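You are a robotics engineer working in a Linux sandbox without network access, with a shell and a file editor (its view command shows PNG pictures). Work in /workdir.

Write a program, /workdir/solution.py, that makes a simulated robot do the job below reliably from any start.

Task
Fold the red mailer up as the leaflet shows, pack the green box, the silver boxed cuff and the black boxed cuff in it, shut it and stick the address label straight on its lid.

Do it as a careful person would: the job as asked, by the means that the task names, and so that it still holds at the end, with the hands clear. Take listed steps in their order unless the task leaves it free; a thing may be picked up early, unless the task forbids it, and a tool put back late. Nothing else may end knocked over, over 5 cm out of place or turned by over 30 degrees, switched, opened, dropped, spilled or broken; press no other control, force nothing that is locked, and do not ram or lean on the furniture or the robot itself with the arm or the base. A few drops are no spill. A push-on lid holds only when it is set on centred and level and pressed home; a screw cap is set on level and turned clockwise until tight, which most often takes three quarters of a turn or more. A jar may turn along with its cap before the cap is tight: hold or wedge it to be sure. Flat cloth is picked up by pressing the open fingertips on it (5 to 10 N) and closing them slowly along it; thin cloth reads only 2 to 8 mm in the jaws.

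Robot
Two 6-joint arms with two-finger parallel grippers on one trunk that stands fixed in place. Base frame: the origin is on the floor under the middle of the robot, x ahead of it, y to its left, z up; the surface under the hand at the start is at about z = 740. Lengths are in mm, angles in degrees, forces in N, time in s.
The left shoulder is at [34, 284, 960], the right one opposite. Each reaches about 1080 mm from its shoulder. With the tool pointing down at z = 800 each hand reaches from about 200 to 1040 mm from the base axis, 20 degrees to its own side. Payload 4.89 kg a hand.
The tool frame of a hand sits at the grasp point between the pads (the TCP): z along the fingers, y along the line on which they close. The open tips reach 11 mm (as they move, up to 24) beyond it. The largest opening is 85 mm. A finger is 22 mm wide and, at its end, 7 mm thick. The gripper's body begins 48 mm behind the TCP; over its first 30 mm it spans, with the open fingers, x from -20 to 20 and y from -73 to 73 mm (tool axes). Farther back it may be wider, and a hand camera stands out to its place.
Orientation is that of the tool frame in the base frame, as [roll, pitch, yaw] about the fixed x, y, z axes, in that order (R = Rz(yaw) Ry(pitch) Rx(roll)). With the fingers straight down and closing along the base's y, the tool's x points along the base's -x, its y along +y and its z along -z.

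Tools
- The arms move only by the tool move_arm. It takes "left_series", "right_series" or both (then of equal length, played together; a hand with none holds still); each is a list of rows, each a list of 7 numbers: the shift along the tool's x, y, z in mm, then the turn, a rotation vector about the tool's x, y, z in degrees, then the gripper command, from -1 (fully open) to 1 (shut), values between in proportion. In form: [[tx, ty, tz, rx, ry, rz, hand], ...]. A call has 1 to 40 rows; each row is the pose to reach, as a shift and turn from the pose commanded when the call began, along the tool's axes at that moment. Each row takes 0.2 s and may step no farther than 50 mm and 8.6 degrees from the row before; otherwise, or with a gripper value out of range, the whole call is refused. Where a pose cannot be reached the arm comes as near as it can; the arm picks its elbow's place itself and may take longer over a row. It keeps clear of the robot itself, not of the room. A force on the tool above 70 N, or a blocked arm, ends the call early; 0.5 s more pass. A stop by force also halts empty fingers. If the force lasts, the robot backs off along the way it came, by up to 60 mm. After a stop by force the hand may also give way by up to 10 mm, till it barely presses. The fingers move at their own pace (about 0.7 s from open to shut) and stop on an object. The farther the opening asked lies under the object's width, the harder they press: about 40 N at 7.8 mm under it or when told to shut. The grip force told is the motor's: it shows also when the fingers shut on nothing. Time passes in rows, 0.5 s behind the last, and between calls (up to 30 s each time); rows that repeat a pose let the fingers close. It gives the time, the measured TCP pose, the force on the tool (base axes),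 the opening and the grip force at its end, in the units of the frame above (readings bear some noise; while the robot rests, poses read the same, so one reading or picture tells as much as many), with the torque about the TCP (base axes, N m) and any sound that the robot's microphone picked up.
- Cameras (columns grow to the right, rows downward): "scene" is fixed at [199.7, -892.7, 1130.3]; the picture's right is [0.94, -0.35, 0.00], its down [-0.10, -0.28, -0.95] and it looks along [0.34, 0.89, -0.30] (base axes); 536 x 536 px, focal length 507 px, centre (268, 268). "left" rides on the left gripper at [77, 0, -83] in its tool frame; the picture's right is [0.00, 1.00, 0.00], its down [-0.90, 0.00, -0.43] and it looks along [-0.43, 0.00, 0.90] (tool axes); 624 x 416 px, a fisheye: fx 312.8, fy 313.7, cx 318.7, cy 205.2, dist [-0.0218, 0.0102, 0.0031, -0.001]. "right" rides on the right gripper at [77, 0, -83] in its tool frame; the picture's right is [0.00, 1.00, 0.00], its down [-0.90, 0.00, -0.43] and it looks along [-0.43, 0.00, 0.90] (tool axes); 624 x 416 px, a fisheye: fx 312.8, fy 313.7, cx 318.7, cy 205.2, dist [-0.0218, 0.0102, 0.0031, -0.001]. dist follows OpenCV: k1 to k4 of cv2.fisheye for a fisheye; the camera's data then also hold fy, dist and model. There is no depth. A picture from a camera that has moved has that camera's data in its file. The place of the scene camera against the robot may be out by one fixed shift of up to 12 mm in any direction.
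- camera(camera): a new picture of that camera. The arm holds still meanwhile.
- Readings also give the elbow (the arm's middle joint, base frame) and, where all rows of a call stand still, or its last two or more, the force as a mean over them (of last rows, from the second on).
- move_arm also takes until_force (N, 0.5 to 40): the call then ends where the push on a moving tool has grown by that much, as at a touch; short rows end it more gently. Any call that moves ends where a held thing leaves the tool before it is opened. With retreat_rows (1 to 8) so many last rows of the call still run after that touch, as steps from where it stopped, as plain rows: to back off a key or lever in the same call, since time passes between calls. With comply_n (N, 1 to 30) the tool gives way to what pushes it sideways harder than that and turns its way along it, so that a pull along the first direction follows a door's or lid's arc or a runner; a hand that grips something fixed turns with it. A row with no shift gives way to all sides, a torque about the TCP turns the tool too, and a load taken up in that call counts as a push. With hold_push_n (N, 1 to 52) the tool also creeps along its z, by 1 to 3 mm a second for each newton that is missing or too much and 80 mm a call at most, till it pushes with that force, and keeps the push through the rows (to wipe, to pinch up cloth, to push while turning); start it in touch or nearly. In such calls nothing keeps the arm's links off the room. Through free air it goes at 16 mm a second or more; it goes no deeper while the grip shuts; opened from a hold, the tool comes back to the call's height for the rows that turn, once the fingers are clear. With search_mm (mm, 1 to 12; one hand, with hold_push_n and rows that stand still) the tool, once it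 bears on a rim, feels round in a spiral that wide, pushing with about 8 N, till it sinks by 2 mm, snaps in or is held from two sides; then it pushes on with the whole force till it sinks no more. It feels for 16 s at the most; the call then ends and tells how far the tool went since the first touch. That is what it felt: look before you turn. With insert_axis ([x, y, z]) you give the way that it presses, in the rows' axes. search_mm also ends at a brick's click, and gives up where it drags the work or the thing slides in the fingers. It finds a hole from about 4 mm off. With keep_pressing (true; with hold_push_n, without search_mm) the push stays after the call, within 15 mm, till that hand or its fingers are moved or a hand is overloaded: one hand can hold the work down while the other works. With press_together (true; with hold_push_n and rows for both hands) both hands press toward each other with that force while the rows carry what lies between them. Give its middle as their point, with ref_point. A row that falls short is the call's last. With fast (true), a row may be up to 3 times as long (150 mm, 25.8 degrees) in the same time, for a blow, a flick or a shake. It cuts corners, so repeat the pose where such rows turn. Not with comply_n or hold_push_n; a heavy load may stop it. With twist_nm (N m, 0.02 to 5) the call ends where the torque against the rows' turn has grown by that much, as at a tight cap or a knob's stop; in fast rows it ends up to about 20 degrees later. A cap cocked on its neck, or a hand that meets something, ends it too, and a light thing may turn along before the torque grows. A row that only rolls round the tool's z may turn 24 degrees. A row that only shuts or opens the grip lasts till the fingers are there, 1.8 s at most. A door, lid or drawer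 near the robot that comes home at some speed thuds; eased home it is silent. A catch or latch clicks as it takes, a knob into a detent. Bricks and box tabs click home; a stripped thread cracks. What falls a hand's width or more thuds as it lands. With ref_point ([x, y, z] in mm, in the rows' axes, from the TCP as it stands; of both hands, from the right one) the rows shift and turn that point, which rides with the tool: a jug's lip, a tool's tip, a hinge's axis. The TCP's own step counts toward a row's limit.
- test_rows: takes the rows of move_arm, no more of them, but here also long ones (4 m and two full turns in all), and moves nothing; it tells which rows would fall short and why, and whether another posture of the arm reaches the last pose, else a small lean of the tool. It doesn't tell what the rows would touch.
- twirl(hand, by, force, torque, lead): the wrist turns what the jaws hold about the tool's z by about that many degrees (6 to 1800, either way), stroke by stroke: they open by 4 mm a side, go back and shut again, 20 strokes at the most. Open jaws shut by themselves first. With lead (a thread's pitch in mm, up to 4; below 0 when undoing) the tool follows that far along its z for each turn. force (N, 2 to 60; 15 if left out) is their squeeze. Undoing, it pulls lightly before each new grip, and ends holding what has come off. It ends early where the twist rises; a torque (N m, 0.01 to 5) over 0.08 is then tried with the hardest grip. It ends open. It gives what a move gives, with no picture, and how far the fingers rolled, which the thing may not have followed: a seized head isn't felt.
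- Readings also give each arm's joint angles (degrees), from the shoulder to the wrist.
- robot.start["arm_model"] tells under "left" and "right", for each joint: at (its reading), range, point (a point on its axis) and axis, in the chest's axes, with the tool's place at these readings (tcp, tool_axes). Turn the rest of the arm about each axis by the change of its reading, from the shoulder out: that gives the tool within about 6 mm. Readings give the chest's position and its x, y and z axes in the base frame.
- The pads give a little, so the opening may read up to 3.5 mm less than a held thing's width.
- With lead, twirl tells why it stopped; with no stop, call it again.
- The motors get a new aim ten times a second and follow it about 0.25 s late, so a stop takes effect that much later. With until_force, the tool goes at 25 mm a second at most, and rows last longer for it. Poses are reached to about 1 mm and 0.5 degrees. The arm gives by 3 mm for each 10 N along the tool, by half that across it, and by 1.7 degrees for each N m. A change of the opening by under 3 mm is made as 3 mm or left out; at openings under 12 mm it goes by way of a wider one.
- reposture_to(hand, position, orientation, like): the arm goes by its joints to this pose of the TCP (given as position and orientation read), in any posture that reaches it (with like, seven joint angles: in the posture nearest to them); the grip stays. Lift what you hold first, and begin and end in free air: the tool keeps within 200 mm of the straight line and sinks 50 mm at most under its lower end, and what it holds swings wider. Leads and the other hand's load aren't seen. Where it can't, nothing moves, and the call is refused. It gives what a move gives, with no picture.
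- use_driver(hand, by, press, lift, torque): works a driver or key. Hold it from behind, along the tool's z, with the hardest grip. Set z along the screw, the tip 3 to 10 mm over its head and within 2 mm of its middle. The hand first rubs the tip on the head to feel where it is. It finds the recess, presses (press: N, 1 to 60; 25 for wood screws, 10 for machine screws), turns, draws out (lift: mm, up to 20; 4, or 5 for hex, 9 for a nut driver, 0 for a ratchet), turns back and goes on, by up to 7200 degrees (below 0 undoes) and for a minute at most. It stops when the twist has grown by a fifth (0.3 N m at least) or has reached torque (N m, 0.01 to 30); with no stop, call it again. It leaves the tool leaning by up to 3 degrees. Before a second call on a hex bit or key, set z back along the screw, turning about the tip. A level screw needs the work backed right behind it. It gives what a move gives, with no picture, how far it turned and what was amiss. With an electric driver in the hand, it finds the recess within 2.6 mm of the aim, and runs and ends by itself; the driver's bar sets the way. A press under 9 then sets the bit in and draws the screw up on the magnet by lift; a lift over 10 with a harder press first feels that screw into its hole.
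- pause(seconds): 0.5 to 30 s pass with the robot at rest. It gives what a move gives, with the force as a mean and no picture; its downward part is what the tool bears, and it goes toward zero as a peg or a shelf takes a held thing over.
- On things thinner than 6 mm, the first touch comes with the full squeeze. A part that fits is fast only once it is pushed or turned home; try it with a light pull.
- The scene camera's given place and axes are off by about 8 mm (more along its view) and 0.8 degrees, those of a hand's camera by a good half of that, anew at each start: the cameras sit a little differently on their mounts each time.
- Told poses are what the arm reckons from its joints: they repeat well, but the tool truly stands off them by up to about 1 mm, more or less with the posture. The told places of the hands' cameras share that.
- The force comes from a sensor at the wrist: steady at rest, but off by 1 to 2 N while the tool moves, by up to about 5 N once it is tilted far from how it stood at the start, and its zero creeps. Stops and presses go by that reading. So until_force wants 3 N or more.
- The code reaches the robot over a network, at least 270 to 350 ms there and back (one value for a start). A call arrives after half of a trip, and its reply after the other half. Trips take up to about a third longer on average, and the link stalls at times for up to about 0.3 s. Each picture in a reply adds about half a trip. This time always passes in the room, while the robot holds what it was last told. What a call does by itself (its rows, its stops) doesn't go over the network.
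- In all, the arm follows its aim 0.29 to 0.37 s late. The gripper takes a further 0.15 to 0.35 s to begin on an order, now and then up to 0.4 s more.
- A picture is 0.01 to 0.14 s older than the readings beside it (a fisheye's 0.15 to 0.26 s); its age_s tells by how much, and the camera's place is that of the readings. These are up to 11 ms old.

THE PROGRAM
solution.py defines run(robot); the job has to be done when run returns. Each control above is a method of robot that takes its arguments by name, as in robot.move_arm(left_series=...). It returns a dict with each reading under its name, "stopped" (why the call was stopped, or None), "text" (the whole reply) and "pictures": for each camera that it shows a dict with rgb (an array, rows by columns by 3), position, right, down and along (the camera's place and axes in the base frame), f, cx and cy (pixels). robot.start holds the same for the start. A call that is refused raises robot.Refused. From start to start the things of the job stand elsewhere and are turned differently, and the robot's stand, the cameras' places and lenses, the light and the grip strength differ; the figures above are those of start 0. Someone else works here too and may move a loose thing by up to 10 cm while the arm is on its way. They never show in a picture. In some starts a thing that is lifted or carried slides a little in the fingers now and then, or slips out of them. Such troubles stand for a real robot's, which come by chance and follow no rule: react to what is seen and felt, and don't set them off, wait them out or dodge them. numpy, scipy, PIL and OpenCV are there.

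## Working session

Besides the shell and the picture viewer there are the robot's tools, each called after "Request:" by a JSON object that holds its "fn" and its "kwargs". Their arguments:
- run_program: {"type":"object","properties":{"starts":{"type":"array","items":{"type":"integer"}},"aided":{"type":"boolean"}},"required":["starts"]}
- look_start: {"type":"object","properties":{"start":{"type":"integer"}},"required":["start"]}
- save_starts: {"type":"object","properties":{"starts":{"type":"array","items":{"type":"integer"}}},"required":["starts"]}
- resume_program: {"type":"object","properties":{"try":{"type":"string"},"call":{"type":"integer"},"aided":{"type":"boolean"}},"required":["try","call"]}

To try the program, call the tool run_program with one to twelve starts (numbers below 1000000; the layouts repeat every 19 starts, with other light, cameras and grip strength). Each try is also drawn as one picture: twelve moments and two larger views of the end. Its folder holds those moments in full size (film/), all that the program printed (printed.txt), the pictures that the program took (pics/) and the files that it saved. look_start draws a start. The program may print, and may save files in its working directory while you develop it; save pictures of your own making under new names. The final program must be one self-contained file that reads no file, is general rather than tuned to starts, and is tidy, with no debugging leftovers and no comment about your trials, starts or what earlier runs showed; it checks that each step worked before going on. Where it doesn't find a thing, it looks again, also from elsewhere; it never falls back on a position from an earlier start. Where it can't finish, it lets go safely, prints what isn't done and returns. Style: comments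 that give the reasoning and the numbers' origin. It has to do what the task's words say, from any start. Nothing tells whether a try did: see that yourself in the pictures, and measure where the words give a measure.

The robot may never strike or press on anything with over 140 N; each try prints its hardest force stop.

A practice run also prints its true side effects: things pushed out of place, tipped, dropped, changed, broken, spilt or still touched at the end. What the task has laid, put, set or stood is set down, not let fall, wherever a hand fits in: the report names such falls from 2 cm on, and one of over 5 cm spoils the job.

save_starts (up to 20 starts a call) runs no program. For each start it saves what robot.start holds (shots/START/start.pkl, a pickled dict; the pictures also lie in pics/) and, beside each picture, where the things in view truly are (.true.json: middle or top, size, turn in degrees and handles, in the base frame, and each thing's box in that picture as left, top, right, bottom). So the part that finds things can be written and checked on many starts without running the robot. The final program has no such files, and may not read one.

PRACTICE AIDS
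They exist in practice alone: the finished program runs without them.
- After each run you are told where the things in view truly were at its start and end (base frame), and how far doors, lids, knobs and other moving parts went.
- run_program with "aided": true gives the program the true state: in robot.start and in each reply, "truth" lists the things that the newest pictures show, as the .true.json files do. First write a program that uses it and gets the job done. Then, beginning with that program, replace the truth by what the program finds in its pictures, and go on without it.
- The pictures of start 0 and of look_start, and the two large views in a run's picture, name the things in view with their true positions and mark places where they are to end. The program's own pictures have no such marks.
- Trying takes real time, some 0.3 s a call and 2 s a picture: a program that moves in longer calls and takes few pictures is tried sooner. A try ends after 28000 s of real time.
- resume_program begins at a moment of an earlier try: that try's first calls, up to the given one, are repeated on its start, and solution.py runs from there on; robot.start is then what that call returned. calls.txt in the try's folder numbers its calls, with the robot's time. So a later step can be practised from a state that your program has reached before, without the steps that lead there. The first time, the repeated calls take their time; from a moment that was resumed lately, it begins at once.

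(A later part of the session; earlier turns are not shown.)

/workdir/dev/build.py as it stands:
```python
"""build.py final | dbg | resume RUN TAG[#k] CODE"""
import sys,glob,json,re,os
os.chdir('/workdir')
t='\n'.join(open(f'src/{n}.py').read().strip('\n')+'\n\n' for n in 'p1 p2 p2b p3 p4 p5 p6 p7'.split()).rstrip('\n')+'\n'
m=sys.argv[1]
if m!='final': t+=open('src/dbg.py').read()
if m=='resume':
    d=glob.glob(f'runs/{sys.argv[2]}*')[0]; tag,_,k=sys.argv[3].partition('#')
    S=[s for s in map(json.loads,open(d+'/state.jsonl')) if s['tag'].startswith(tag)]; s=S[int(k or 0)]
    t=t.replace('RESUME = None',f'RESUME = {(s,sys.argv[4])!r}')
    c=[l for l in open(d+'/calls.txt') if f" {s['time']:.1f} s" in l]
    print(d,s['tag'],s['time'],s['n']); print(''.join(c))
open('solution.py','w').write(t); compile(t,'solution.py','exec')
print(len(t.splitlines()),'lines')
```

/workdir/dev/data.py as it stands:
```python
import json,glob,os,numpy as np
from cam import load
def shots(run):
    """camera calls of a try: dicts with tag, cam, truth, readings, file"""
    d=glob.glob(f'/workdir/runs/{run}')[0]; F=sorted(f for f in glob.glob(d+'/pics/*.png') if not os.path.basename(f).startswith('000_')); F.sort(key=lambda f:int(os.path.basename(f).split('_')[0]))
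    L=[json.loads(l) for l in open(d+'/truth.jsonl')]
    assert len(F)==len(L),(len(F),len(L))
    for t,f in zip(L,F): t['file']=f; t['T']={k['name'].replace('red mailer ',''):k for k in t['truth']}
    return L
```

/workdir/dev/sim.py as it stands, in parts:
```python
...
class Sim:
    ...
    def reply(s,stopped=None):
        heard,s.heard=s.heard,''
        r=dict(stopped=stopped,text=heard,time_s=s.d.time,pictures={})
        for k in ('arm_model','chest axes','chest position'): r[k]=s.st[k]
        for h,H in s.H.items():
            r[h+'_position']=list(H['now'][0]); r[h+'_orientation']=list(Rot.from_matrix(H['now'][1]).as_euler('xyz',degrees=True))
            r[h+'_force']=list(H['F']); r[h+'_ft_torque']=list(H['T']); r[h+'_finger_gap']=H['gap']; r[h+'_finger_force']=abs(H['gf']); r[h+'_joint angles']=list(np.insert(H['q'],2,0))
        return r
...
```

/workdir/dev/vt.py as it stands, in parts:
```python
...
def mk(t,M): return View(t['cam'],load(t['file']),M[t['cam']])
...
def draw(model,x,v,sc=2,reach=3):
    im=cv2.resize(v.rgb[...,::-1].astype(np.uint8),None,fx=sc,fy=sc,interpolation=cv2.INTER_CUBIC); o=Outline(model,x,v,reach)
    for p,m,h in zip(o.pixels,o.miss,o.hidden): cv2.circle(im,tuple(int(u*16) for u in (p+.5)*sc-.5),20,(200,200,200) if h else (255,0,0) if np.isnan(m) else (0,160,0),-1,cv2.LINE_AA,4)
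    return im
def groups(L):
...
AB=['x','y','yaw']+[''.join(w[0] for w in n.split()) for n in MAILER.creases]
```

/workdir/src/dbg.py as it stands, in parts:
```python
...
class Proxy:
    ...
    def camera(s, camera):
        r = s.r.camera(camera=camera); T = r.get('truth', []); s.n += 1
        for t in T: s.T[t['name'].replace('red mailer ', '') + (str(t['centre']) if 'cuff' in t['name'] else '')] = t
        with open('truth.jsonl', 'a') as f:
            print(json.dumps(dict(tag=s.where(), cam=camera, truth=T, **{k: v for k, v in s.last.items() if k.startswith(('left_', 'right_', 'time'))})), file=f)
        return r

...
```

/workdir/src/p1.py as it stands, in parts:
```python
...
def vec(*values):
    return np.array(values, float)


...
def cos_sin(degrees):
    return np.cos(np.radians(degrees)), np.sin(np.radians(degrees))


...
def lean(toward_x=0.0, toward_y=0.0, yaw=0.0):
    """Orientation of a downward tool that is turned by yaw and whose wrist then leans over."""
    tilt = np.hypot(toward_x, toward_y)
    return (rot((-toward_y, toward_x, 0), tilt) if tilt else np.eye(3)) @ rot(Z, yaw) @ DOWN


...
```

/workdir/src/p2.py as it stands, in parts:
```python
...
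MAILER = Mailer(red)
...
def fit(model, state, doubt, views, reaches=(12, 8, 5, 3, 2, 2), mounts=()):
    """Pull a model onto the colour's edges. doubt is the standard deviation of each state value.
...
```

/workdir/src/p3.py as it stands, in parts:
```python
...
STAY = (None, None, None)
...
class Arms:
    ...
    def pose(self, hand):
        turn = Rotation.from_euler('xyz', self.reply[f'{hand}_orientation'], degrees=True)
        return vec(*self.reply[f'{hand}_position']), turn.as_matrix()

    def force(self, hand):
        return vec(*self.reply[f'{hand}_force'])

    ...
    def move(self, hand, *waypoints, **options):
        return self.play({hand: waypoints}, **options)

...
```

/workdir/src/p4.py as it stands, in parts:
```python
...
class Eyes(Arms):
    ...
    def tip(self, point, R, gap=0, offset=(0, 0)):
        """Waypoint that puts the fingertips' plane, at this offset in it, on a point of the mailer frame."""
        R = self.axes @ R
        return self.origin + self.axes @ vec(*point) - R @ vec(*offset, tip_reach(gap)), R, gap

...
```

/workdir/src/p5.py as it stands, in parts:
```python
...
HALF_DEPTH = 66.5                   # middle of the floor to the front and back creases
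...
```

```bash
cd /workdir && cat > dev/dr.py <<'EOF'
"""dr.py RUN PIC: overlay at the true state"""
from vt import *
import json,glob
run,pic=sys.argv[1:3]
d=glob.glob(f'/workdir/runs/{run}')[0]; L=shots(run)
S=[json.loads(l) for l in open(d+'/state.jsonl')][-1]; M={k:np.array(v) for k,v in S['mounts'].items()}
for tag,g,x,known,T in groups(L):
    if not os.path.basename(g[0]['file']).startswith(pic): continue
    V=[mk(t,M) for t in g]
    for v in V: v.rgb=v.rgb*np.array(S['gains'].get(v.name,1),np.float32)
    print(tag,dict(zip(AB,np.round(x)))); x=fit(MAILER,x,np.r_[2,2,1,np.full(16,1.)],V,(3,2)); print(np.round(x))
    ims=[draw(MAILER,x,v,1) for v in V]; H=max(i.shape[0] for i in ims)
    cv2.imwrite('/tmp/a.png',np.hstack([np.pad(i,((0,H-i.shape[0]),(0,0),(0,0))) for i in ims]))
EOF
cd dev && python dr.py 077_start5 291; grep -n "LOOK t=469" ../runs/077_start5/log.txt | cut -c1-250
```

```text
fold_tray/inspect/look {'x': np.float64(503.0), 'y': np.float64(-171.0), 'yaw': np.float64(0.0), 'f': np.float64(83.0), 'b': np.float64(69.0), 'l': np.float64(-28.0), 't': np.float64(0.0), 'lfe': np.float64(86.0), 'lbe': np.float64(86.0), 'lw': np.float64(0.0), 'lo': np.float64(0.0), 'lr': np.float64(1.0), 'li': np.float64(-0.0), 'rfe': np.float64(85.0), 'rbe': np.float64(83.0), 'rw': np.float64(1.0), 'ro': np.float64(0.0), 'rr': np.float64(-0.0), 'ri': np.float64(-0.0)}
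[ 503. -171.    0.   83.   70.  -28.    0.   86.   87.    0.    0.    0.   -0.   86.   83.    1.   -0.   -0.   -0.]
225:LOOK t=469.1 place=[ 503.1 -171.     0.2] err=[0.1 0.  0.2] tilt=0 agree=0.93 seen: f=92 b=83 l=-16 | true: lbe=86 lfe=86 lwt=1 rbe=83 rfe=85 rlw=1
```

View /tmp/a.png

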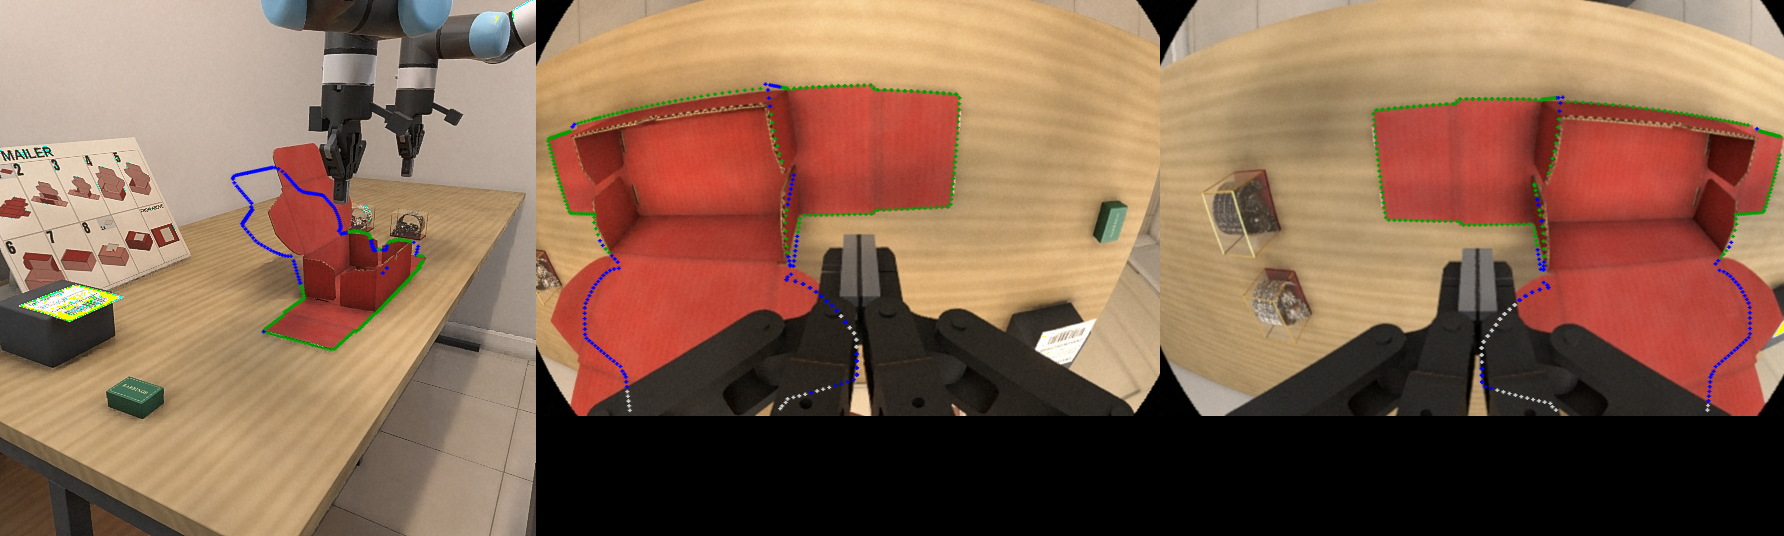

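```bash
cd /workdir && for d in runs/077* runs/072*; do awk -v d=$(basename $d) '/^==/{s=$2" "$3} /^  t=/{w=$2} /^LOOK/{match($0,/agree=[0-9.]+/); a=substr($0,RSTART+6,RLENGTH-6); if(a<0.68) print d,s,w,$2,a}' $d/log.txt; done
```

```text
077_start1 stick t=1009.1 label/stick t=1012.4 0.57
077_start2 raise_front t=197.2 fold_tray/raise_front/hold/press t=235.8 0.64
077_start2 bring green pack/put_in/bring/carry t=627.7 0.67
077_start2 stick t=968.8 label/stick t=972.2 0.64
077_start3 raise_back t=93.6 fold_tray/raise_back/hold/press t=132.9 0.64
077_start3 raise_back t=157.8 fold_tray/raise_back/hold/press t=192.4 0.64
077_start4 raise_front t=205.2 fold_tray/raise_front/hold/press t=257.1 0.59
077_start4 bring green pack/put_in/bring/carry t=634.6 0.67
077_start5 raise_front t=200.6 fold_tray/raise_front/hold/press t=252.8 0.67
077_start5 fold_side -1 fold_tray/fold_side/hold_floor/hold/press t=566.2 0.67
077_start6 raise_back t=130.5 fold_tray/raise_back/hold/press t=167.6 0.60
077_start6 raise_front t=238.4 fold_tray/raise_front/hold/press t=307.3 0.66
077_start7 bring silver pack/put_in/bring/carry t=784.5 0.56
077_start7 bring black pack/put_in/bring/carry t=826.2 0.58
077_start7 fold_wing 1 shut/fold_wing/take_tuck t=880.4 0.67
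077_start8 fold_side -1 fold_tray/fold_side/hold_floor/hold/press t=546.8 0.67
077_start8 fold_side -1 fold_tray/fold_side/hold_floor/hold/press t=604.9 0.67
072_start0 bring silver _run_module_as_main/_run_code/pack/put_in/bring/carry t=744.9 0.67
072_start14 raise_back t=92.6 _run_module_as_main/_run_code/fold_tray/raise_back/hold/press t=132.7 0.67
072_start14 bring silver _run_module_as_main/_run_code/pack/put_in/bring/carry t=652.5 0.65
072_start14 bring black _run_module_as_main/_run_code/pack/put_in/bring/carry t=699.9 0.65
072_start14 fold_tuck t=833.8 _run_module_as_main/_run_code/shut/fold_tuck/take_tuck t=852.5 0.67
072_start9 raise_back t=95.6 _run_module_as_main/_run_code/fold_tray/raise_back/hold/press t=131.7 0.64
072_start9 raise_front t=198.8 _run_module_as_main/_run_code/fold_tray/raise_front/hold/press t=237.4 0.66
```

```bash
cd /workdir && grep -n -B14 -A8 '!! raise_front' runs/077_start7/log.txt | cut -c1-200; grep -n -B6 -A2 '!! raise_front' runs/072_start9/log.txt | cut -c1-220; grep -n "raise_front l n=[12][0-9]" runs/077*/log.txt | cut -c1-150
```

```text
128-  t=242.7 fold_tray/raise_front/lift_edge l n=3 p=[400.6 -56.7 798.9] F=[-1.2  4.3  3.4] gap=79.5    
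129-  t=245.1 fold_tray/raise_front/lift_edge l n=7 p=[400.5 -18.  782.6] F=[ 0.8 -2.2  0.9] gap=78.4    
130-  t=246.5 fold_tray/raise_front/rise r n=2 p=[ 394.5 -196.   801.5] F=[-0.1 -0.2 -0.8] gap=0.0    
131-  t=248.3 fold_tray/raise_front/hold r n=4 p=[ 533.  -219.2  824.2] F=[-0.1  0.   0.2] gap=0.0    
132-  t=249.7 fold_tray/raise_front/hold r n=2 p=[ 533.2 -219.2  780. ] F=[-0.2  0.2 -0.1] gap=0.0    
133-  t=251.5 fold_tray/raise_front/hold r n=1 p=[ 532.3 -218.9  768.1] F=[ 0.5 -0.5  1.5] gap=0.0 {'until_force': 5} stopped in row 1 (right hand): the force on the tool changed  
134-  t=253.7 fold_tray/raise_front/hold/press r n=6 p=[ 532.5 -218.9  767.1] F=[-6.6 -2.2 36. ] gap=0.0 {'hold_push_n': 35, 'keep_pressing': True}   
135-LOOK t=253.7 place=[ 500.1 -170.9   -0.3] err=[ 0.1  1.1 -0.3] tilt=0 agree=0.79 seen:  | true: bw=82 lfe=17 l=-28 rbe=-34 rlw=1
136-  t=258.5 fold_tray/raise_front l n=11 p=[380.9 -53.2 780.5] F=[ 1.9 -0.2  1. ] gap=16.3    
137-  t=260.5 fold_tray/raise_front/pinch l n=2 p=[381.2 -54.7 780.3] F=[ 1.4 -4.5  1.7] gap=3.2    
138-  t=267.7 fold_tray/raise_front l n=31 p=[412.  -21.7 789.7] F=[ 5.6 -7.8  4.5] gap=3.2    
139-  t=271.2 fold_tray/raise_front l n=4 p=[389.9  32.6 828.6] F=[ 1.7 -3.8  1.4] gap=50.4    
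140-  t=280.2 fold_tray/raise_front l n=40 p=[ 431.4 -108.8  815.4] F=[-2.6 -2.   4. ] gap=0.0    
141-  t=281.9 fold_tray/raise_front l n=3 p=[ 444.1 -107.9  810.9] F=[-1.4 -0.9  3.8] gap=0.0  stopped in row 3 (right hand): the force on the tool passed   
142:!! raise_front(): stopped in row 3 (right hand): the force on the tool passed its limit at 70 N (the readings are from after the stop); the commanded pose is now the measured one
143-  t=283.9 fold_tray/withdraw l n=5 p=[404.8 -99.2 855.2] F=[ 0.9 -1.5  1.4] gap=0.0    
144-  t=285.5 fold_tray/withdraw/rise l n=3 p=[405.2 -99.4 960.1] F=[ 0.7 -1.2  1.3] gap=0.0    
145-  t=287.5 fold_tray/withdraw r n=5 p=[ 524.1 -226.8  839.7] F=[0.1 0.  0.3] gap=0.0    
146-  t=289.3 fold_tray/withdraw/rise r n=4 p=[ 523.8 -226.7  959.6] F=[ 0.3 -0.2 -0.4] gap=0.0    
147-  t=292.9 fold_tray/inspect/hover l n=13 p=[480.3   3.9 964.4] F=[-0.3 -0.7  0.5] gap=0.0    
148-  t=292.9 fold_tray/inspect/hover r n=13 p=[ 478.8 -345.8  963.5] F=[ 0.2  0.1 -0.5] gap=0.0    
149-LOOK t=292.9 place=[ 512.3 -169.5   -5.4] err=[-0.7  0.5 -0.4] tilt=0 agree=0.90 seen: f=59 | true: rbe=-35 rlw=1
150-== raise_front  t=292.9 call=180
138-LOOK t=237.4 place=[ 499.6 -169.5   -0.1] err=[-0.4  0.5 89.9] tilt=0 agree=0.66 seen:  | true: bw=81 lbe=-31 lfe=18 l=-28 rbe=-31 rlw=3
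139-  t=243.9 _run_module_as_main/_run_code/fold_tray/raise_front l n=11 p=[381.9 -51.5 779.6] F=[-1.5  1.2  1.8] gap=15.6    
140-  t=245.6 _run_module_as_main/_run_code/fold_tray/raise_front/pinch l n=2 p=[382.4 -52.8 779.5] F=[ 0.4 -3.6  1.7] gap=3.3    
141-  t=252.7 _run_module_as_main/_run_code/fold_tray/raise_front l n=31 p=[412.4 -19.9 787.9] F=[3.2 0.6 2.3] gap=3.3    
142-  t=255.1 _run_module_as_main/_run_code/fold_tray/raise_front l n=4 p=[388.9  33.  828. ] F=[-1.3  0.9  4.2] gap=50.4    
143-  t=263.3 _run_module_as_main/_run_code/fold_tray/raise_front l n=35 p=[ 443.5 -106.9  810.1] F=[-3.7  0.7  3.4] gap=0.0  stopped in row 35 (right hand): the force on the tool passed  
144:!! raise_front(): stopped in row 35 (right hand): the force on the tool passed its limit at 70 N (the readings are from after the stop); the commanded pose is now the measured one
145-  t=266.0 _run_module_as_main/_run_code/fold_tray/withdraw l n=5 p=[402.8 -98.2 856.2] F=[-1.4  0.   1.3] gap=0.0    
146-  t=267.5 _run_module_as_main/_run_code/fold_tray/withdraw/rise l n=3 p=[403.  -98.7 960.6] F=[-1.1 -0.2  0.9] gap=0.0    
runs/077_start1/log.txt:137:  t=258.7 fold_tray/raise_front l n=11 p=[384.3 -56.3 779.8] F=[-0.7 -0.2 -1.7] gap=15.6    
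runs/077_start1/log.txt:143:  t=285.3 fold_tray/raise_front l n=17 p=[ 474.9 -107.7  786.5] F=[-7.7 -0.4  8.8] gap=0.0    
runs/077_start2/log.txt:132:  t=241.9 fold_tray/raise_front l n=11 p=[379.1 -56.2 780.1] F=[1.3 1.3 2.3] gap=16.8    
runs/077_start2/log.txt:138:  t=269.7 fold_tray/raise_front l n=17 p=[ 471.1 -106.9  787.6] F=[-5.1 -1.4 15.2] gap=0.0    
runs/077_start3/log.txt:160:  t=310.4 fold_tray/raise_front l n=11 p=[382.9 -52.8 780.6] F=[ 2.9  1.6 -1.6] gap=15.7    
runs/077_start3/log.txt:166:  t=337.2 fold_tray/raise_front l n=17 p=[ 474.5 -105.2  784.6] F=[-4.2 -0.8 10. ] gap=0.0    
runs/077_start4/log.txt:144:  t=263.3 fold_tray/raise_front l n=11 p=[380.8 -56.8 780.3] F=[ 1.6  1.3 -0.2] gap=16.6    
runs/077_start4/log.txt:150:  t=291.1 fold_tray/raise_front l n=17 p=[ 472.2 -108.   786.7] F=[-4.4 -0.7 10.8] gap=0.0    
runs/077_start5/log.txt:144:  t=259.4 fold_tray/raise_front l n=11 p=[396.6 -49.5 779.8] F=[-1.6  3.1  0.3] gap=15.6    
runs/077_start5/log.txt:150:  t=286.1 fold_tray/raise_front l n=17 p=[ 486.3 -103.4  785.7] F=[-5.3  3.2 12.4] gap=0.0    
runs/077_start6/log.txt:168:  t=313.5 fold_tray/raise_front l n=11 p=[381.1 -59.1 779.5] F=[-0.3  2.1  0.8] gap=16.4    
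runs/077_start6/log.txt:174:  t=340.6 fold_tray/raise_front l n=17 p=[ 472.  -109.6  786.9] F=[-6.9  0.3 10.9] gap=0.0    
runs/077_start7/log.txt:136:  t=258.5 fold_tray/raise_front l n=11 p=[380.9 -53.2 780.5] F=[ 1.9 -0.2  1. ] gap=16.3    
runs/077_start7/log.txt:158:  t=319.1 fold_tray/raise_front l n=17 p=[ 490.2 -100.3  786.5] F=[-6.   0.2 11.9] gap=0.0    
runs/077_start8/log.txt:156:  t=268.9 fold_tray/raise_front l n=11 p=[382.8 -54.3 780.1] F=[-1.1  0.7 -1.3] gap=16.5    
runs/077_start8/log.txt:162:  t=295.1 fold_tray/raise_front l n=17 p=[ 472.6 -106.6  787.3] F=[-6.2 -0.3 12.2] gap=0.0    
```

```bash
cd /workdir && grep -n "" runs/077_start7/calls.txt | sed -n 166,174p | cut -c1-160; cat > /tmp/c.py <<'EOF'
job.place=vec(500.1,-170.9,-0.3)
def push(wall, radius=62):
    c, s = cos_sin(wall)
    R = lean(-np.interp(wall, (120, 170), (42, 25)), np.interp(wall, (90, 150), (0, 15)), -90)
    return job.tip((-HALF_DEPTH - radius * c - 1.5 * s, 60, 1.5 + radius * s - 1.5 * c), R, 0, (0, 7))
job.move('left', job.tip((-150, 200, 130), lean(-20, 20)), job.tip((-180, 120, 100), lean(-35, 10, -70)), push(25, 120), push(25, 70), *map(push, (38, 50, 60, 70)))
for w in range(75,126,4):
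    job.move('left',push(w),STAY)
    print(w,job.force('left'),job.force('right'),np.array(job.reply['right_ft_torque'])*1000,job.pose('right')[0])
    if w in (95,107): job.robot.camera('scene')
EOF
python dev/build.py resume 077_start7 raise_front "$(cat /tmp/c.py)"
```

```text
166:166 254.9 s camera
167:167 258.5 s move_arm
168:168 260.5 s move_arm
169:169 267.7 s move_arm
170:170 271.2 s move_arm
171:171 280.2 s move_arm
172:172 281.9 s move_arm
173:173 283.9 s move_arm
174:174 285.5 s move_arm
runs/077_start7 raise_front  215.8 137
134 215.8 s move_arm

1700 lines
```

Request:
{"fn": "resume_program", "kwargs": {"try": "077_start7", "call": 170, "aided": true}}

```text
start 7: the program ran to its end; ended at 298 s after 16 calls; force stops 0; side effects: po mailer is still touched; po mailer front is still touched; picture: runs/080_start7/film.png
truly, at the start (base frame, mm): red mailer middle [484.0, 76.0, 741.0], turned -85.0 degrees; green box middle [442.0, 461.0, 751.0], turned -111.0 degrees; red mailer inside top [488.0, 76.0, 743.0], turned -85.0 degrees; boxed cuff middle [604.0, -258.0, 774.0], turned 51.0 degrees; boxed cuff middle [756.0, -280.0, 774.0], turned 56.0 degrees; address label middle [608.0, 394.0, 815.0], turned -69.0 degrees; label feeder middle [639.0, 406.0, 777.0], turned -69.0 degrees; red mailer left inner wall middle [463.0, 313.0, 741.0], turned to 0.0 degrees (shut 90.0, open 0.0); red mailer left wall top middle [466.0, 271.0, 741.0], turned to 0.0 degrees (shut 90.0, open 0.0); red mailer left back ear middle [576.0, 225.0, 741.0], turned to 0.0 degrees (shut 90.0, open 0.0); red mailer left outer wall middle [470.0, 228.0, 741.0], turned to -0.0 degrees (shut 90.0, open 0.0); red mailer right back ear middle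 [600.0, -54.0, 741.0], turned to 0.0 degrees (shut 90.0, open 0.0); red mailer right wall top middle [501.0, -119.0, 741.0], turned to 0.0 degrees (shut 90.0, open 0.0); red mailer right inner wall middle [505.0, -161.0, 741.0], turned to 0.0 degrees (shut 90.0, open 0.0); red mailer left lid wing middle [682.0, 226.0, 741.0], turned to 0.0 degrees (shut 90.0, open 0.0); red mailer right outer wall middle [497.0, -76.0, 741.0], turned to -0.0 degrees (shut 90.0, open 0.0)
truly, at the end (base frame, mm): red mailer middle [502.0, -171.0, 741.0], turned -91.0 degrees; green box middle [442.0, 461.0, 751.0], turned -111.0 degrees; red mailer inside top [506.0, -172.0, 743.0], turned -91.0 degrees; boxed cuff middle [539.0, -630.0, 774.0], turned 0.0 degrees; boxed cuff middle [690.0, -630.0, 774.0], turned 0.0 degrees; address label middle [608.0, 394.0, 815.0], turned -69.0 degrees; red mailer back wall middle [574.0, -172.0, 781.0], turned to 81.7 degrees (shut 90.0, open 0.0); red mailer front wall middle [455.0, -171.0, 776.0], turned to 119.8 degrees (shut 90.0, open 0.0); red mailer left front ear middle [457.0, -31.0, 774.0], turned to 1.6 degrees (shut 90.0, open 0.0); red mailer right back ear middle [589.0, -307.0, 777.0], turned to -34.6 degrees (shut 90.0, open 0.0); red mailer right outer wall middle [500.0, -324.0, 742.0], turned to 0.0 degrees (shut 90.0, open 0.0); red mailer right front ear middle [453.0, -311.0, 775.0], turned to 0.0 degrees (shut 90.0, open 0.0); red mailer left outer wall middle [503.0, -18.0, 741.0], turned to -0.0 degrees (shut 90.0, open 0.0); red mailer lid middle [618.0, -173.0, 872.0], turned to -28.2 degrees (shut 90.0, open 0.0); red mailer right wall top middle [500.0, -367.0, 742.0], turned to -0.0 degrees (shut 90.0, open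 0.0); red mailer right lid wing middle [617.0, -305.0, 872.0], turned to 1.3 degrees (shut 90.0, open 0.0)
truly, parts that move: red mailer left inner wall turns from 90 (shut) to 0 (open) degrees: 0 at the start, 0 to 0 on the way, 0 at the end; red mailer left wall top turns from 90 (shut) to 0 (open) degrees: 0 at the start, 0 to 0 on the way, 0 at the end; red mailer left back ear turns from 90 (shut) to 0 (open) degrees: 0 at the start, -39.6 to 0 on the way, -34.5 at the end; red mailer left outer wall turns from 90 (shut) to 0 (open) degrees: -0 at the start, -0 to -0 on the way, -0 at the end; red mailer right back ear turns from 90 (shut) to 0 (open) degrees: 0 at the start, -78.9 to 0 on the way, -34.6 at the end; red mailer right wall top turns from 90 (shut) to 0 (open) degrees: 0 at the start, 0 to 0 on the way, -0 at the end; red mailer right inner wall turns from 90 (shut) to 0 (open) degrees: 0 at the start, 0 to 0 on the way, 0 at the end; red mailer left lid wing turns from 90 (shut) to 0 (open) degrees: 0 at the start, 0 to 0 on the way, 0 at the end
75 [-1.4 -1.3 -0.1] [-4.6  0.8 35.8] [180. 460.   0.] [ 533.4 -218.3  767.2]
79 [-1.  -1.3  0.8] [-4.5  0.9 35.6] [170. 460.  20.] [ 533.4 -218.4  767.2]
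83 [-1.1 -0.8  1.9] [-4.5  1.2 35.5] [130. 450.  10.] [ 533.4 -218.4  767.2]
87 [-1.9 -0.6  1.4] [-4.5  1.  35.7] [140. 450.  10.] [ 533.5 -218.4  767.2]
91 [-2.1 -0.1  2.8] [-4.5  1.  35.7] [140. 430.   0.] [ 533.5 -218.4  767.2]
95 [-2.4 -2.2  1.5] [-4.1  0.9 35.4] [170. 440.  20.] [ 533.5 -218.4  767.2]
99 [-2.6 -2.6  1.5] [-4.3  1.  35.7] [150. 450.  20.] [ 533.5 -218.4  767.2]
103 [-2.4 -1.5  3.6] [-4.3  1.1 35.6] [140. 440.  10.] [ 533.5 -218.4  767.2]
107 [-2.5 -2.3  2.9] [-4.3  0.8 35.4] [170. 430.  20.] [ 533.5 -218.4  767.2]
111 [-1.8 -2.5  4.5] [-4.1  1.1 35.6] [150. 440.  10.] [ 533.6 -218.4  767.2]
115 [-2.7 -2.   2.6] [-4.1  0.9 35.7] [160. 430.  10.] [ 533.6 -218.4  767.2]
119 [-3.3 -2.3  3.3] [-4.2  0.9 35.4] [160. 410.   0.] [ 533.6 -218.4  767.2]
123 [-2.  -2.7  3.8] [-4.2  0.8 35.8] [150. 470.  10.] [ 533.6 -218.4  767.2]
end 297.7 calls 16
```

```bash
cd /workdir && cat > /tmp/c.py <<'EOF'
job.place=vec(500.1,-170.9,-0.3)
def push(wall, radius=62):
    c, s = cos_sin(wall)
    R = lean(-np.interp(wall, (120, 170), (42, 25)), np.interp(wall, (90, 150), (0, 15)), -90)
    return job.tip((-HALF_DEPTH - radius * c - 1.5 * s, 60, 1.5 + radius * s - 1.5 * c), R, 0, (0, 7))
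job.move('left', job.tip((-150, 200, 130), lean(-20, 20)), job.tip((-180, 120, 100), lean(-35, 10, -70)), push(25, 120), push(25, 70), *map(push, (38, 50, 60, *range(70,111,5))))
try:
  for w in (115,120,125,128,131,134,137):
    job.move('left',push(w))
    print(w,job.force('left'),job.force('right'),np.array(job.reply['right_ft_torque'])*1000,job.pose('right')[0],job.pose('left')[0], job.reply['left_joint angles'],job.reply['right_joint angles'])
except Trouble as e: print(job.reply['text'])
job.robot.camera('scene')
EOF
python dev/build.py resume 077_start7 raise_front "$(cat /tmp/c.py)"
```

```text
runs/077_start7 raise_front  215.8 137
134 215.8 s move_arm

1700 lines
```

Request:
{"fn": "resume_program", "kwargs": {"try": "077_start7", "call": 170, "aided": true}}

```text
start 7: the program ran to its end; ended at 289 s after 9 calls; force stops 0; side effects: po mailer is still touched; po mailer front is still touched; picture: runs/081_start7/film.png
truly, at the start (base frame, mm): red mailer middle [484.0, 76.0, 741.0], turned -85.0 degrees; green box middle [442.0, 461.0, 751.0], turned -111.0 degrees; red mailer inside top [488.0, 76.0, 743.0], turned -85.0 degrees; boxed cuff middle [604.0, -258.0, 774.0], turned 51.0 degrees; boxed cuff middle [756.0, -280.0, 774.0], turned 56.0 degrees; address label middle [608.0, 394.0, 815.0], turned -69.0 degrees; label feeder middle [639.0, 406.0, 777.0], turned -69.0 degrees; red mailer left inner wall middle [463.0, 313.0, 741.0], turned to 0.0 degrees (shut 90.0, open 0.0); red mailer left wall top middle [466.0, 271.0, 741.0], turned to 0.0 degrees (shut 90.0, open 0.0); red mailer left back ear middle [576.0, 225.0, 741.0], turned to 0.0 degrees (shut 90.0, open 0.0); red mailer left outer wall middle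 [470.0, 228.0, 741.0], turned to -0.0 degrees (shut 90.0, open 0.0); red mailer right back ear middle [600.0, -54.0, 741.0], turned to 0.0 degrees (shut 90.0, open 0.0); red mailer right wall top middle [501.0, -119.0, 741.0], turned to 0.0 degrees (shut 90.0, open 0.0); red mailer right inner wall middle [505.0, -161.0, 741.0], turned to 0.0 degrees (shut 90.0, open 0.0); red mailer left lid wing middle [682.0, 226.0, 741.0], turned to 0.0 degrees (shut 90.0, open 0.0); red mailer right outer wall middle [497.0, -76.0, 741.0], turned to -0.0 degrees (shut 90.0, open 0.0)
truly, at the end (base frame, mm): red mailer middle [502.0, -171.0, 741.0], turned -91.0 degrees; red mailer inside top [506.0, -172.0, 743.0], turned -91.0 degrees; boxed cuff middle [539.0, -630.0, 774.0], turned 0.0 degrees; boxed cuff middle [690.0, -630.0, 774.0], turned 0.0 degrees; address label middle [608.0, 394.0, 815.0], turned -69.0 degrees; red mailer back wall middle [574.0, -172.0, 781.0], turned to 81.7 degrees (shut 90.0, open 0.0); red mailer front wall middle [463.0, -171.0, 769.0], turned to 135.4 degrees (shut 90.0, open 0.0); red mailer left front ear middle [463.0, -31.0, 769.0], turned to -2.3 degrees (shut 90.0, open 0.0); red mailer right back ear middle [589.0, -307.0, 777.0], turned to -34.6 degrees (shut 90.0, open 0.0); red mailer right outer wall middle [500.0, -324.0, 741.0], turned to 0.0 degrees (shut 90.0, open 0.0); red mailer left outer wall middle [503.0, -18.0, 741.0], turned to -0.0 degrees (shut 90.0, open 0.0); red mailer right front ear middle [460.0, -311.0, 769.0], turned to -1.9 degrees (shut 90.0, open 0.0); red mailer lid middle [618.0, -173.0, 872.0], turned to -28.2 degrees (shut 90.0, open 0.0); red mailer left wall top middle [504.0, 24.0, 742.0], turned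 to 0.2 degrees (shut 90.0, open 0.0); red mailer left back ear middle [592.0, -38.0, 777.0], turned to -34.5 degrees (shut 90.0, open 0.0); red mailer right wall top middle [500.0, -367.0, 742.0], turned to -0.0 degrees (shut 90.0, open 0.0)
truly, parts that move: red mailer left inner wall turns from 90 (shut) to 0 (open) degrees: 0 at the start, 0 to 0 on the way, 0 at the end; red mailer left wall top turns from 90 (shut) to 0 (open) degrees: 0 at the start, 0 to 0.2 on the way, 0.2 at the end; red mailer left back ear turns from 90 (shut) to 0 (open) degrees: 0 at the start, -34.5 to 0 on the way, -34.5 at the end; red mailer left outer wall turns from 90 (shut) to 0 (open) degrees: -0 at the start, -0.1 to -0 on the way, -0 at the end; red mailer right back ear turns from 90 (shut) to 0 (open) degrees: 0 at the start, -34.6 to 0 on the way, -34.6 at the end; red mailer right wall top turns from 90 (shut) to 0 (open) degrees: 0 at the start, 0 to 0 on the way, -0 at the end; red mailer right inner wall turns from 90 (shut) to 0 (open) degrees: 0 at the start, 0 to 0 on the way, 0 at the end; red mailer left lid wing turns from 90 (shut) to 0 (open) degrees: 0 at the start, 0 to 0 on the way, 0 at the end
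115 [-2.2 -0.8  4.3] [-4.3  1.  35.7] [170. 480.   0.] [ 533.4 -218.3  767.2] [ 437.1 -109.6  812. ] [52.8, 40.1, 0.0, 113.3, 186.8, 118.3, -46.2] [5.4, 25.8, 0.0, 128.4, 162.7, 84.8, 6.3]
120 [-2.3 -1.3  4.5] [-4.3  1.2 35.5] [140. 450.  20.] [ 533.4 -218.4  767.2] [ 442.  -109.   810.3] [52.0, 40.4, 0.0, 113.4, 188.0, 116.9, -46.9] [5.4, 25.8, 0.0, 128.4, 162.7, 84.8, 6.3]
125 [-1.2 -2.8  3.7] [-4.5  1.2 35.7] [130. 470.  10.] [ 533.5 -218.4  767.2] [ 447.5 -108.8  807.8] [50.7, 40.3, 0.0, 113.5, 188.3, 114.3, -47.3] [5.4, 25.8, 0.0, 128.4, 162.7, 84.8, 6.3]
128 [-2.1 -1.9  3.7] [-4.4  1.  35.9] [170. 440.  20.] [ 533.5 -218.4  767.2] [ 450.6 -108.4  805.7] [50.0, 40.3, 0.0, 113.6, 188.6, 112.7, -47.8] [5.4, 25.8, 0.0, 128.4, 162.7, 84.8, 6.3]
131 [-1.4 -3.2  4. ] [-4.5  0.9 36. ] [180. 450.  20.] [ 533.5 -218.4  767.2] [ 453.4 -108.2  804. ] [49.2, 40.1, 0.0, 113.7, 188.2, 110.9, -47.9] [5.4, 25.8, 0.0, 128.4, 162.7, 84.8, 6.3]
134 [-0.9 -2.1  3.6] [-4.1  1.  34.8] [170. 420.  20.] [ 533.5 -218.4  767.2] [ 456.2 -107.9  801.7] [48.6, 40.1, 0.0, 113.6, 188.0, 109.7, -47.8] [5.4, 25.7, 0.0, 128.4, 162.7, 84.8, 6.3]
137 [-2.1 -0.3  5.3] [-3.8  0.9 35.1] [170. 450.  10.] [ 533.5 -218.4  767.2] [ 457.9 -107.4  800.3] [47.8, 40.0, 0.0, 113.8, 187.9, 108.1, -48.2] [5.4, 25.8, 0.0, 128.4, 162.8, 84.8, 6.3]
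end 288.8 calls 9
```

```bash
cd /workdir && for s in 3 6 8; do echo "#### $s"; awk '/== fold_side/{f=1} f' runs/077_start$s/log.txt | grep -E "^(==|!!|LOOK)|CLICK" | cut -c1-230; done
```

```text
#### 3
== fold_side -1 t=496.6 call=269
LOOK t=507.4 place=[ 502.6 -170.9   -0.5] err=[-1.4  0.1  0.5] tilt=0 agree=0.78 seen:  | true: bw=86 fw=92 lbe=85 lfe=86 l=-17 rlw=1 tf=1
LOOK t=514.7 place=[ 502.7 -171.5   -0.5] err=[-1.3 -0.5  0.5] tilt=0 agree=0.77 seen:  | true: bw=86 fw=92 lbe=85 lfe=86 l=-17 rfe=86 rlw=1
== latch -1 t=550.8 call=300
!! latch(-1,): the tabs do not click
!! fold_side(-1,): the tabs do not click
LOOK t=579.0 place=[ 502.9 -170.6   -0.6] err=[-1.1 -0.6  0.4] tilt=0 agree=0.92 seen: ro=90 | true: lbe=85 lfe=86 rbe=90 rfe=90 riw=107 rlw=1 row=90 rwt=72
== fold_side -1 t=579.0 call=317
LOOK t=586.9 place=[ 502.8 -170.5   -0.7] err=[-1.2 -0.5  0.3] tilt=0 agree=0.76 seen:  | true: bw=84 fw=90 lbe=85 lfe=86 l=-18 rlw=1 row=90 rwt=72 tf=1
LOOK t=594.2 place=[ 502.9 -170.6   -0.5] err=[-1.1 -0.6  0.5] tilt=0 agree=0.70 seen:  | true: bw=84 fw=90 lbe=85 lfe=86 l=-18 riw=107 rlw=1 rwt=72
== latch -1 t=602.7 call=329
  t=611.4 fold_tray/fold_side/latch/press r n=8 p=[ 502.5 -280.5  773.9] F=[-9.9 -1.7 44.9] gap=9.1 {'hold_push_n': 45}  CLICK 
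LOOK t=626.2 place=[ 502.8 -171.1   -1. ] err=[-1.2 -0.1  0. ] tilt=0 agree=0.90 seen: ro=90 | true: lbe=85 lfe=86 l=-18 rbe=90 riw=98 rlw=1 row=90 rwt=82
== fold_side 1 t=626.2 call=342
LOOK t=634.1 place=[ 502.7 -171.    -1.1] err=[-1.3  0.  -0.1] tilt=0 agree=0.79 seen:  | true: bw=88 fw=90 l=-18 rbe=90 rfe=90 riw=98 rlw=1 row=90 rwt=82 tf=1
LOOK t=641.6 place=[ 502.7 -170.8   -1. ] err=[-1.3  0.2 -0. ] tilt=0 agree=0.75 seen:  | true: bw=88 fw=90 lfe=86 l=-18 rbe=90 rfe=90 riw=98 rlw=1 row=90 rwt=82
== latch 1 t=677.5 call=373
  t=682.1 fold_tray/fold_side/latch l n=1 p=[504.4 -61.8 798.1] F=[-0.4 -0.4 -0.3] gap=14.7   CLICK 
!! latch(1,): the tabs do not click
!! fold_side(1,): the tabs do not click
LOOK t=706.0 place=[ 503.7 -171.6   -1. ] err=[-1.3  0.4  0. ] tilt=0 agree=0.89 seen: lo=90 | true: lbe=90 lfe=90 liw=92 low=90 lwt=88 rbe=90 rfe=90 riw=98 rlw=1 row=90 rwt=82
== fold_side 1 t=706.0 call=390
LOOK t=713.9 place=[ 503.5 -171.4   -1.2] err=[-1.5  0.6 -0.2] tilt=0 agree=0.78 seen:  | true: bw=89 fw=90 lwt=88 l=-18 rbe=90 rfe=90 riw=98 rlw=1 row=90 rwt=82
LOOK t=721.4 place=[ 503.7 -171.2   -1. ] err=[-1.3 -0.2  0. ] tilt=0 agree=0.71 seen:  | true: bw=89 fw=90 lwt=88 l=-18 rbe=90 rfe=90 riw=98 rlw=1 row=90 rwt=82
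== latch 1 t=729.7 call=402
!! latch(1,): the tabs do not click
!! fold_side(1,): the tabs do not click
LOOK t=756.1 place=[ 503.5 -171.5   -0.7] err=[-1.5  0.5  0.3] tilt=0 agree=0.89 seen: lo=90 | true: lbe=90 liw=89 low=90 lwt=90 l=-18 rbe=90 rfe=90 riw=98 rlw=1 row=90 rwt=82
== fold_side 1 t=756.1 call=418
LOOK t=763.9 place=[ 503.6 -171.4   -1.1] err=[-1.4  0.6 -0.1] tilt=0 agree=0.76 seen:  | true: bw=89 fw=90 lwt=90 l=-18 rbe=90 rfe=90 riw=98 rlw=1 row=90 rwt=82
LOOK t=771.4 place=[ 503.6 -171.1   -0.9] err=[-1.4  0.9  0.1] tilt=0 agree=0.70 seen:  | true: bw=89 fw=90 liw=89 low=90 lwt=90 l=-18 rbe=90 rfe=90 riw=98 rlw=1 row=90 rwt=82 tf=1
== latch 1 t=779.6 call=430
!! latch(1,): the tabs do not click
!! fold_side(1,): the tabs do not click
LOOK t=805.7 place=[ 503.6 -171.8   -0.7] err=[-1.4  0.2  0.3] tilt=0 agree=0.91 seen: lo=90 | true: fw=90 lbe=90 liw=89 low=90 lwt=91 l=-18 rbe=90 riw=98 rlw=1 row=90 rwt=82 tf=1
!! fold_tray(): fold_side does not succeed
#### 6
== fold_side -1 t=502.2 call=285
LOOK t=512.6 place=[ 503.3 -174.     0. ] err=[0.3 1.  0. ] tilt=0 agree=0.79 seen:  | true: bw=85 fw=92 lbe=86 lfe=86 l=-18 rlw=1 tf=1
LOOK t=519.8 place=[ 503.1 -174.     0.1] err=[0.1 1.  0.1] tilt=0 agree=0.80 seen:  | true: bw=85 fw=92 lbe=86 lfe=86 l=-18 rfe=86 rlw=1
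== latch -1 t=556.3 call=316
  t=569.0 fold_tray/fold_side/latch r n=1 p=[ 503.6 -284.6  774.3] F=[3.  0.2 2.3] gap=9.2   CLICK 
!! latch(-1,): the tabs do not click
!! fold_side(-1,): the tabs do not click
LOOK t=585.4 place=[ 503.1 -173.5   -0.2] err=[ 0.1  0.5 -0.2] tilt=0 agree=0.92 seen: ro=90 | true: lbe=86 lfe=86 l=-19 rbe=90 rfe=90 riw=99 rlw=1 row=90 rwt=80
== fold_side -1 t=585.4 call=333
LOOK t=592.7 place=[ 503.4 -173.5   -0.1] err=[ 0.4  0.5 -0.1] tilt=0 agree=0.74 seen:  | true: bw=88 fw=89 lbe=86 lfe=86 l=-19 rlw=1 row=90 rwt=80 tf=1
LOOK t=600.0 place=[ 503.4 -173.4    0. ] err=[0.4 0.6 0. ] tilt=0 agree=0.69 seen:  | true: bw=88 fw=89 lbe=86 lfe=86 l=-19 riw=99 rlw=1 row=90 rwt=80
== latch -1 t=608.2 call=345
!! latch(-1,): the tabs do not click
!! fold_side(-1,): the tabs do not click
LOOK t=636.0 place=[ 503.2 -173.7   -0.4] err=[0.2 0.3 0.6] tilt=0 agree=0.92 seen: ro=90 | true: lbe=86 lfe=86 l=-19 rbe=90 rfe=90 riw=95 rlw=1 row=90 rwt=84
== fold_side -1 t=636.0 call=361
LOOK t=643.6 place=[ 503.3 -173.7   -0.3] err=[0.3 0.3 0.7] tilt=0 agree=0.75 seen:  | true: bw=88 fw=89 lbe=86 lfe=86 l=-19 rlw=1 row=90 rwt=84 tf=1
LOOK t=650.6 place=[ 503.3 -173.4   -0.3] err=[0.3 0.6 0.7] tilt=0 agree=0.72 seen:  | true: bw=88 fw=89 lbe=86 lfe=86 l=-19 riw=95 rlw=1 row=90 rwt=84
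== latch -1 t=659.0 call=373
!! latch(-1,): the tabs do not click
!! fold_side(-1,): the tabs do not click
LOOK t=686.1 place=[ 502.3 -173.5   -0.9] err=[0.3 0.5 0.1] tilt=0 agree=0.92 seen: ro=90 | true: lbe=86 lfe=85 l=-19 rbe=90 rfe=90 riw=92 rlw=1 row=90 rwt=88
!! fold_tray(): fold_side does not succeed
#### 8
== fold_side -1 t=452.2 call=261
LOOK t=462.9 place=[ 504.1 -171.9   -0.7] err=[ 1.1  0.1 -0.7] tilt=0 agree=0.85 seen:  | true: bw=82 fw=92 lbe=86 lfe=85 l=-18 rlw=3
LOOK t=470.1 place=[ 503.8 -171.9   -0.7] err=[ 0.8  0.1 -0.7] tilt=0 agree=0.82 seen:  | true: bw=82 fw=92 lbe=86 lfe=85 lwt=1 l=-18 rlw=3
== latch -1 t=504.8 call=292
!! latch(-1,): the tabs do not click
!! fold_side(-1,): the tabs do not click
LOOK t=532.2 place=[ 503.3 -173.6   -1.5] err=[0.3 0.4 0.5] tilt=0 agree=0.85 seen: ro=85 | true: lbe=86 lfe=85 lwt=1 rbe=82 rfe=86 riw=70 rlw=3 row=51 rwt=32
== fold_side -1 t=532.2 call=308
LOOK t=539.7 place=[ 503.2 -173.4   -1.6] err=[0.2 0.6 0.4] tilt=0 agree=0.75 seen:  | true: bw=81 fw=88 lbe=86 lfe=85 l=-19 riw=70 rlw=3 row=51 rwt=32
LOOK t=546.8 place=[ 503.6 -173.3   -1.5] err=[0.6 0.7 0.5] tilt=0 agree=0.67 seen:  | true: bw=81 fw=88 lbe=86 lfe=85 lwt=1 l=-19 riw=70 rlw=3 row=51 rwt=32
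== latch -1 t=555.3 call=320
!! latch(-1,): the tabs do not click
!! fold_side(-1,): the tabs do not click
LOOK t=590.0 place=[ 503.4 -172.9   -1.6] err=[0.4 0.1 0.4] tilt=0 agree=0.86 seen: ro=85 | true: lbe=86 lfe=85 lwt=1 rbe=82 rfe=85 riw=71 rlw=3 row=51 rwt=32
== fold_side -1 t=590.0 call=336
LOOK t=597.5 place=[ 503.3 -173.    -1.6] err=[ 0.3 -0.   0.4] tilt=0 agree=0.76 seen:  | true: bw=81 fw=88 lbe=86 lfe=85 l=-19 riw=71 rlw=3 row=51 rwt=32
LOOK t=604.9 place=[ 503.3 -172.6   -1.7] err=[0.3 0.4 0.3] tilt=0 agree=0.67 seen:  | true: bw=81 fw=88 lbe=86 lfe=85 lwt=1 l=-19 riw=71 rlw=3 row=51 rwt=32
== latch -1 t=613.2 call=348
!! latch(-1,): the tabs do not click
!! fold_side(-1,): the tabs do not click
LOOK t=647.8 place=[ 503.7 -172.3   -1.6] err=[ 0.7 -0.3  0.4] tilt=0 agree=0.84 seen: ro=85 | true: lbe=86 lfe=85 lwt=1 rbe=82 rfe=85 riw=71 rlw=3 row=51 rwt=32
!! fold_tray(): fold_side does not succeed
```

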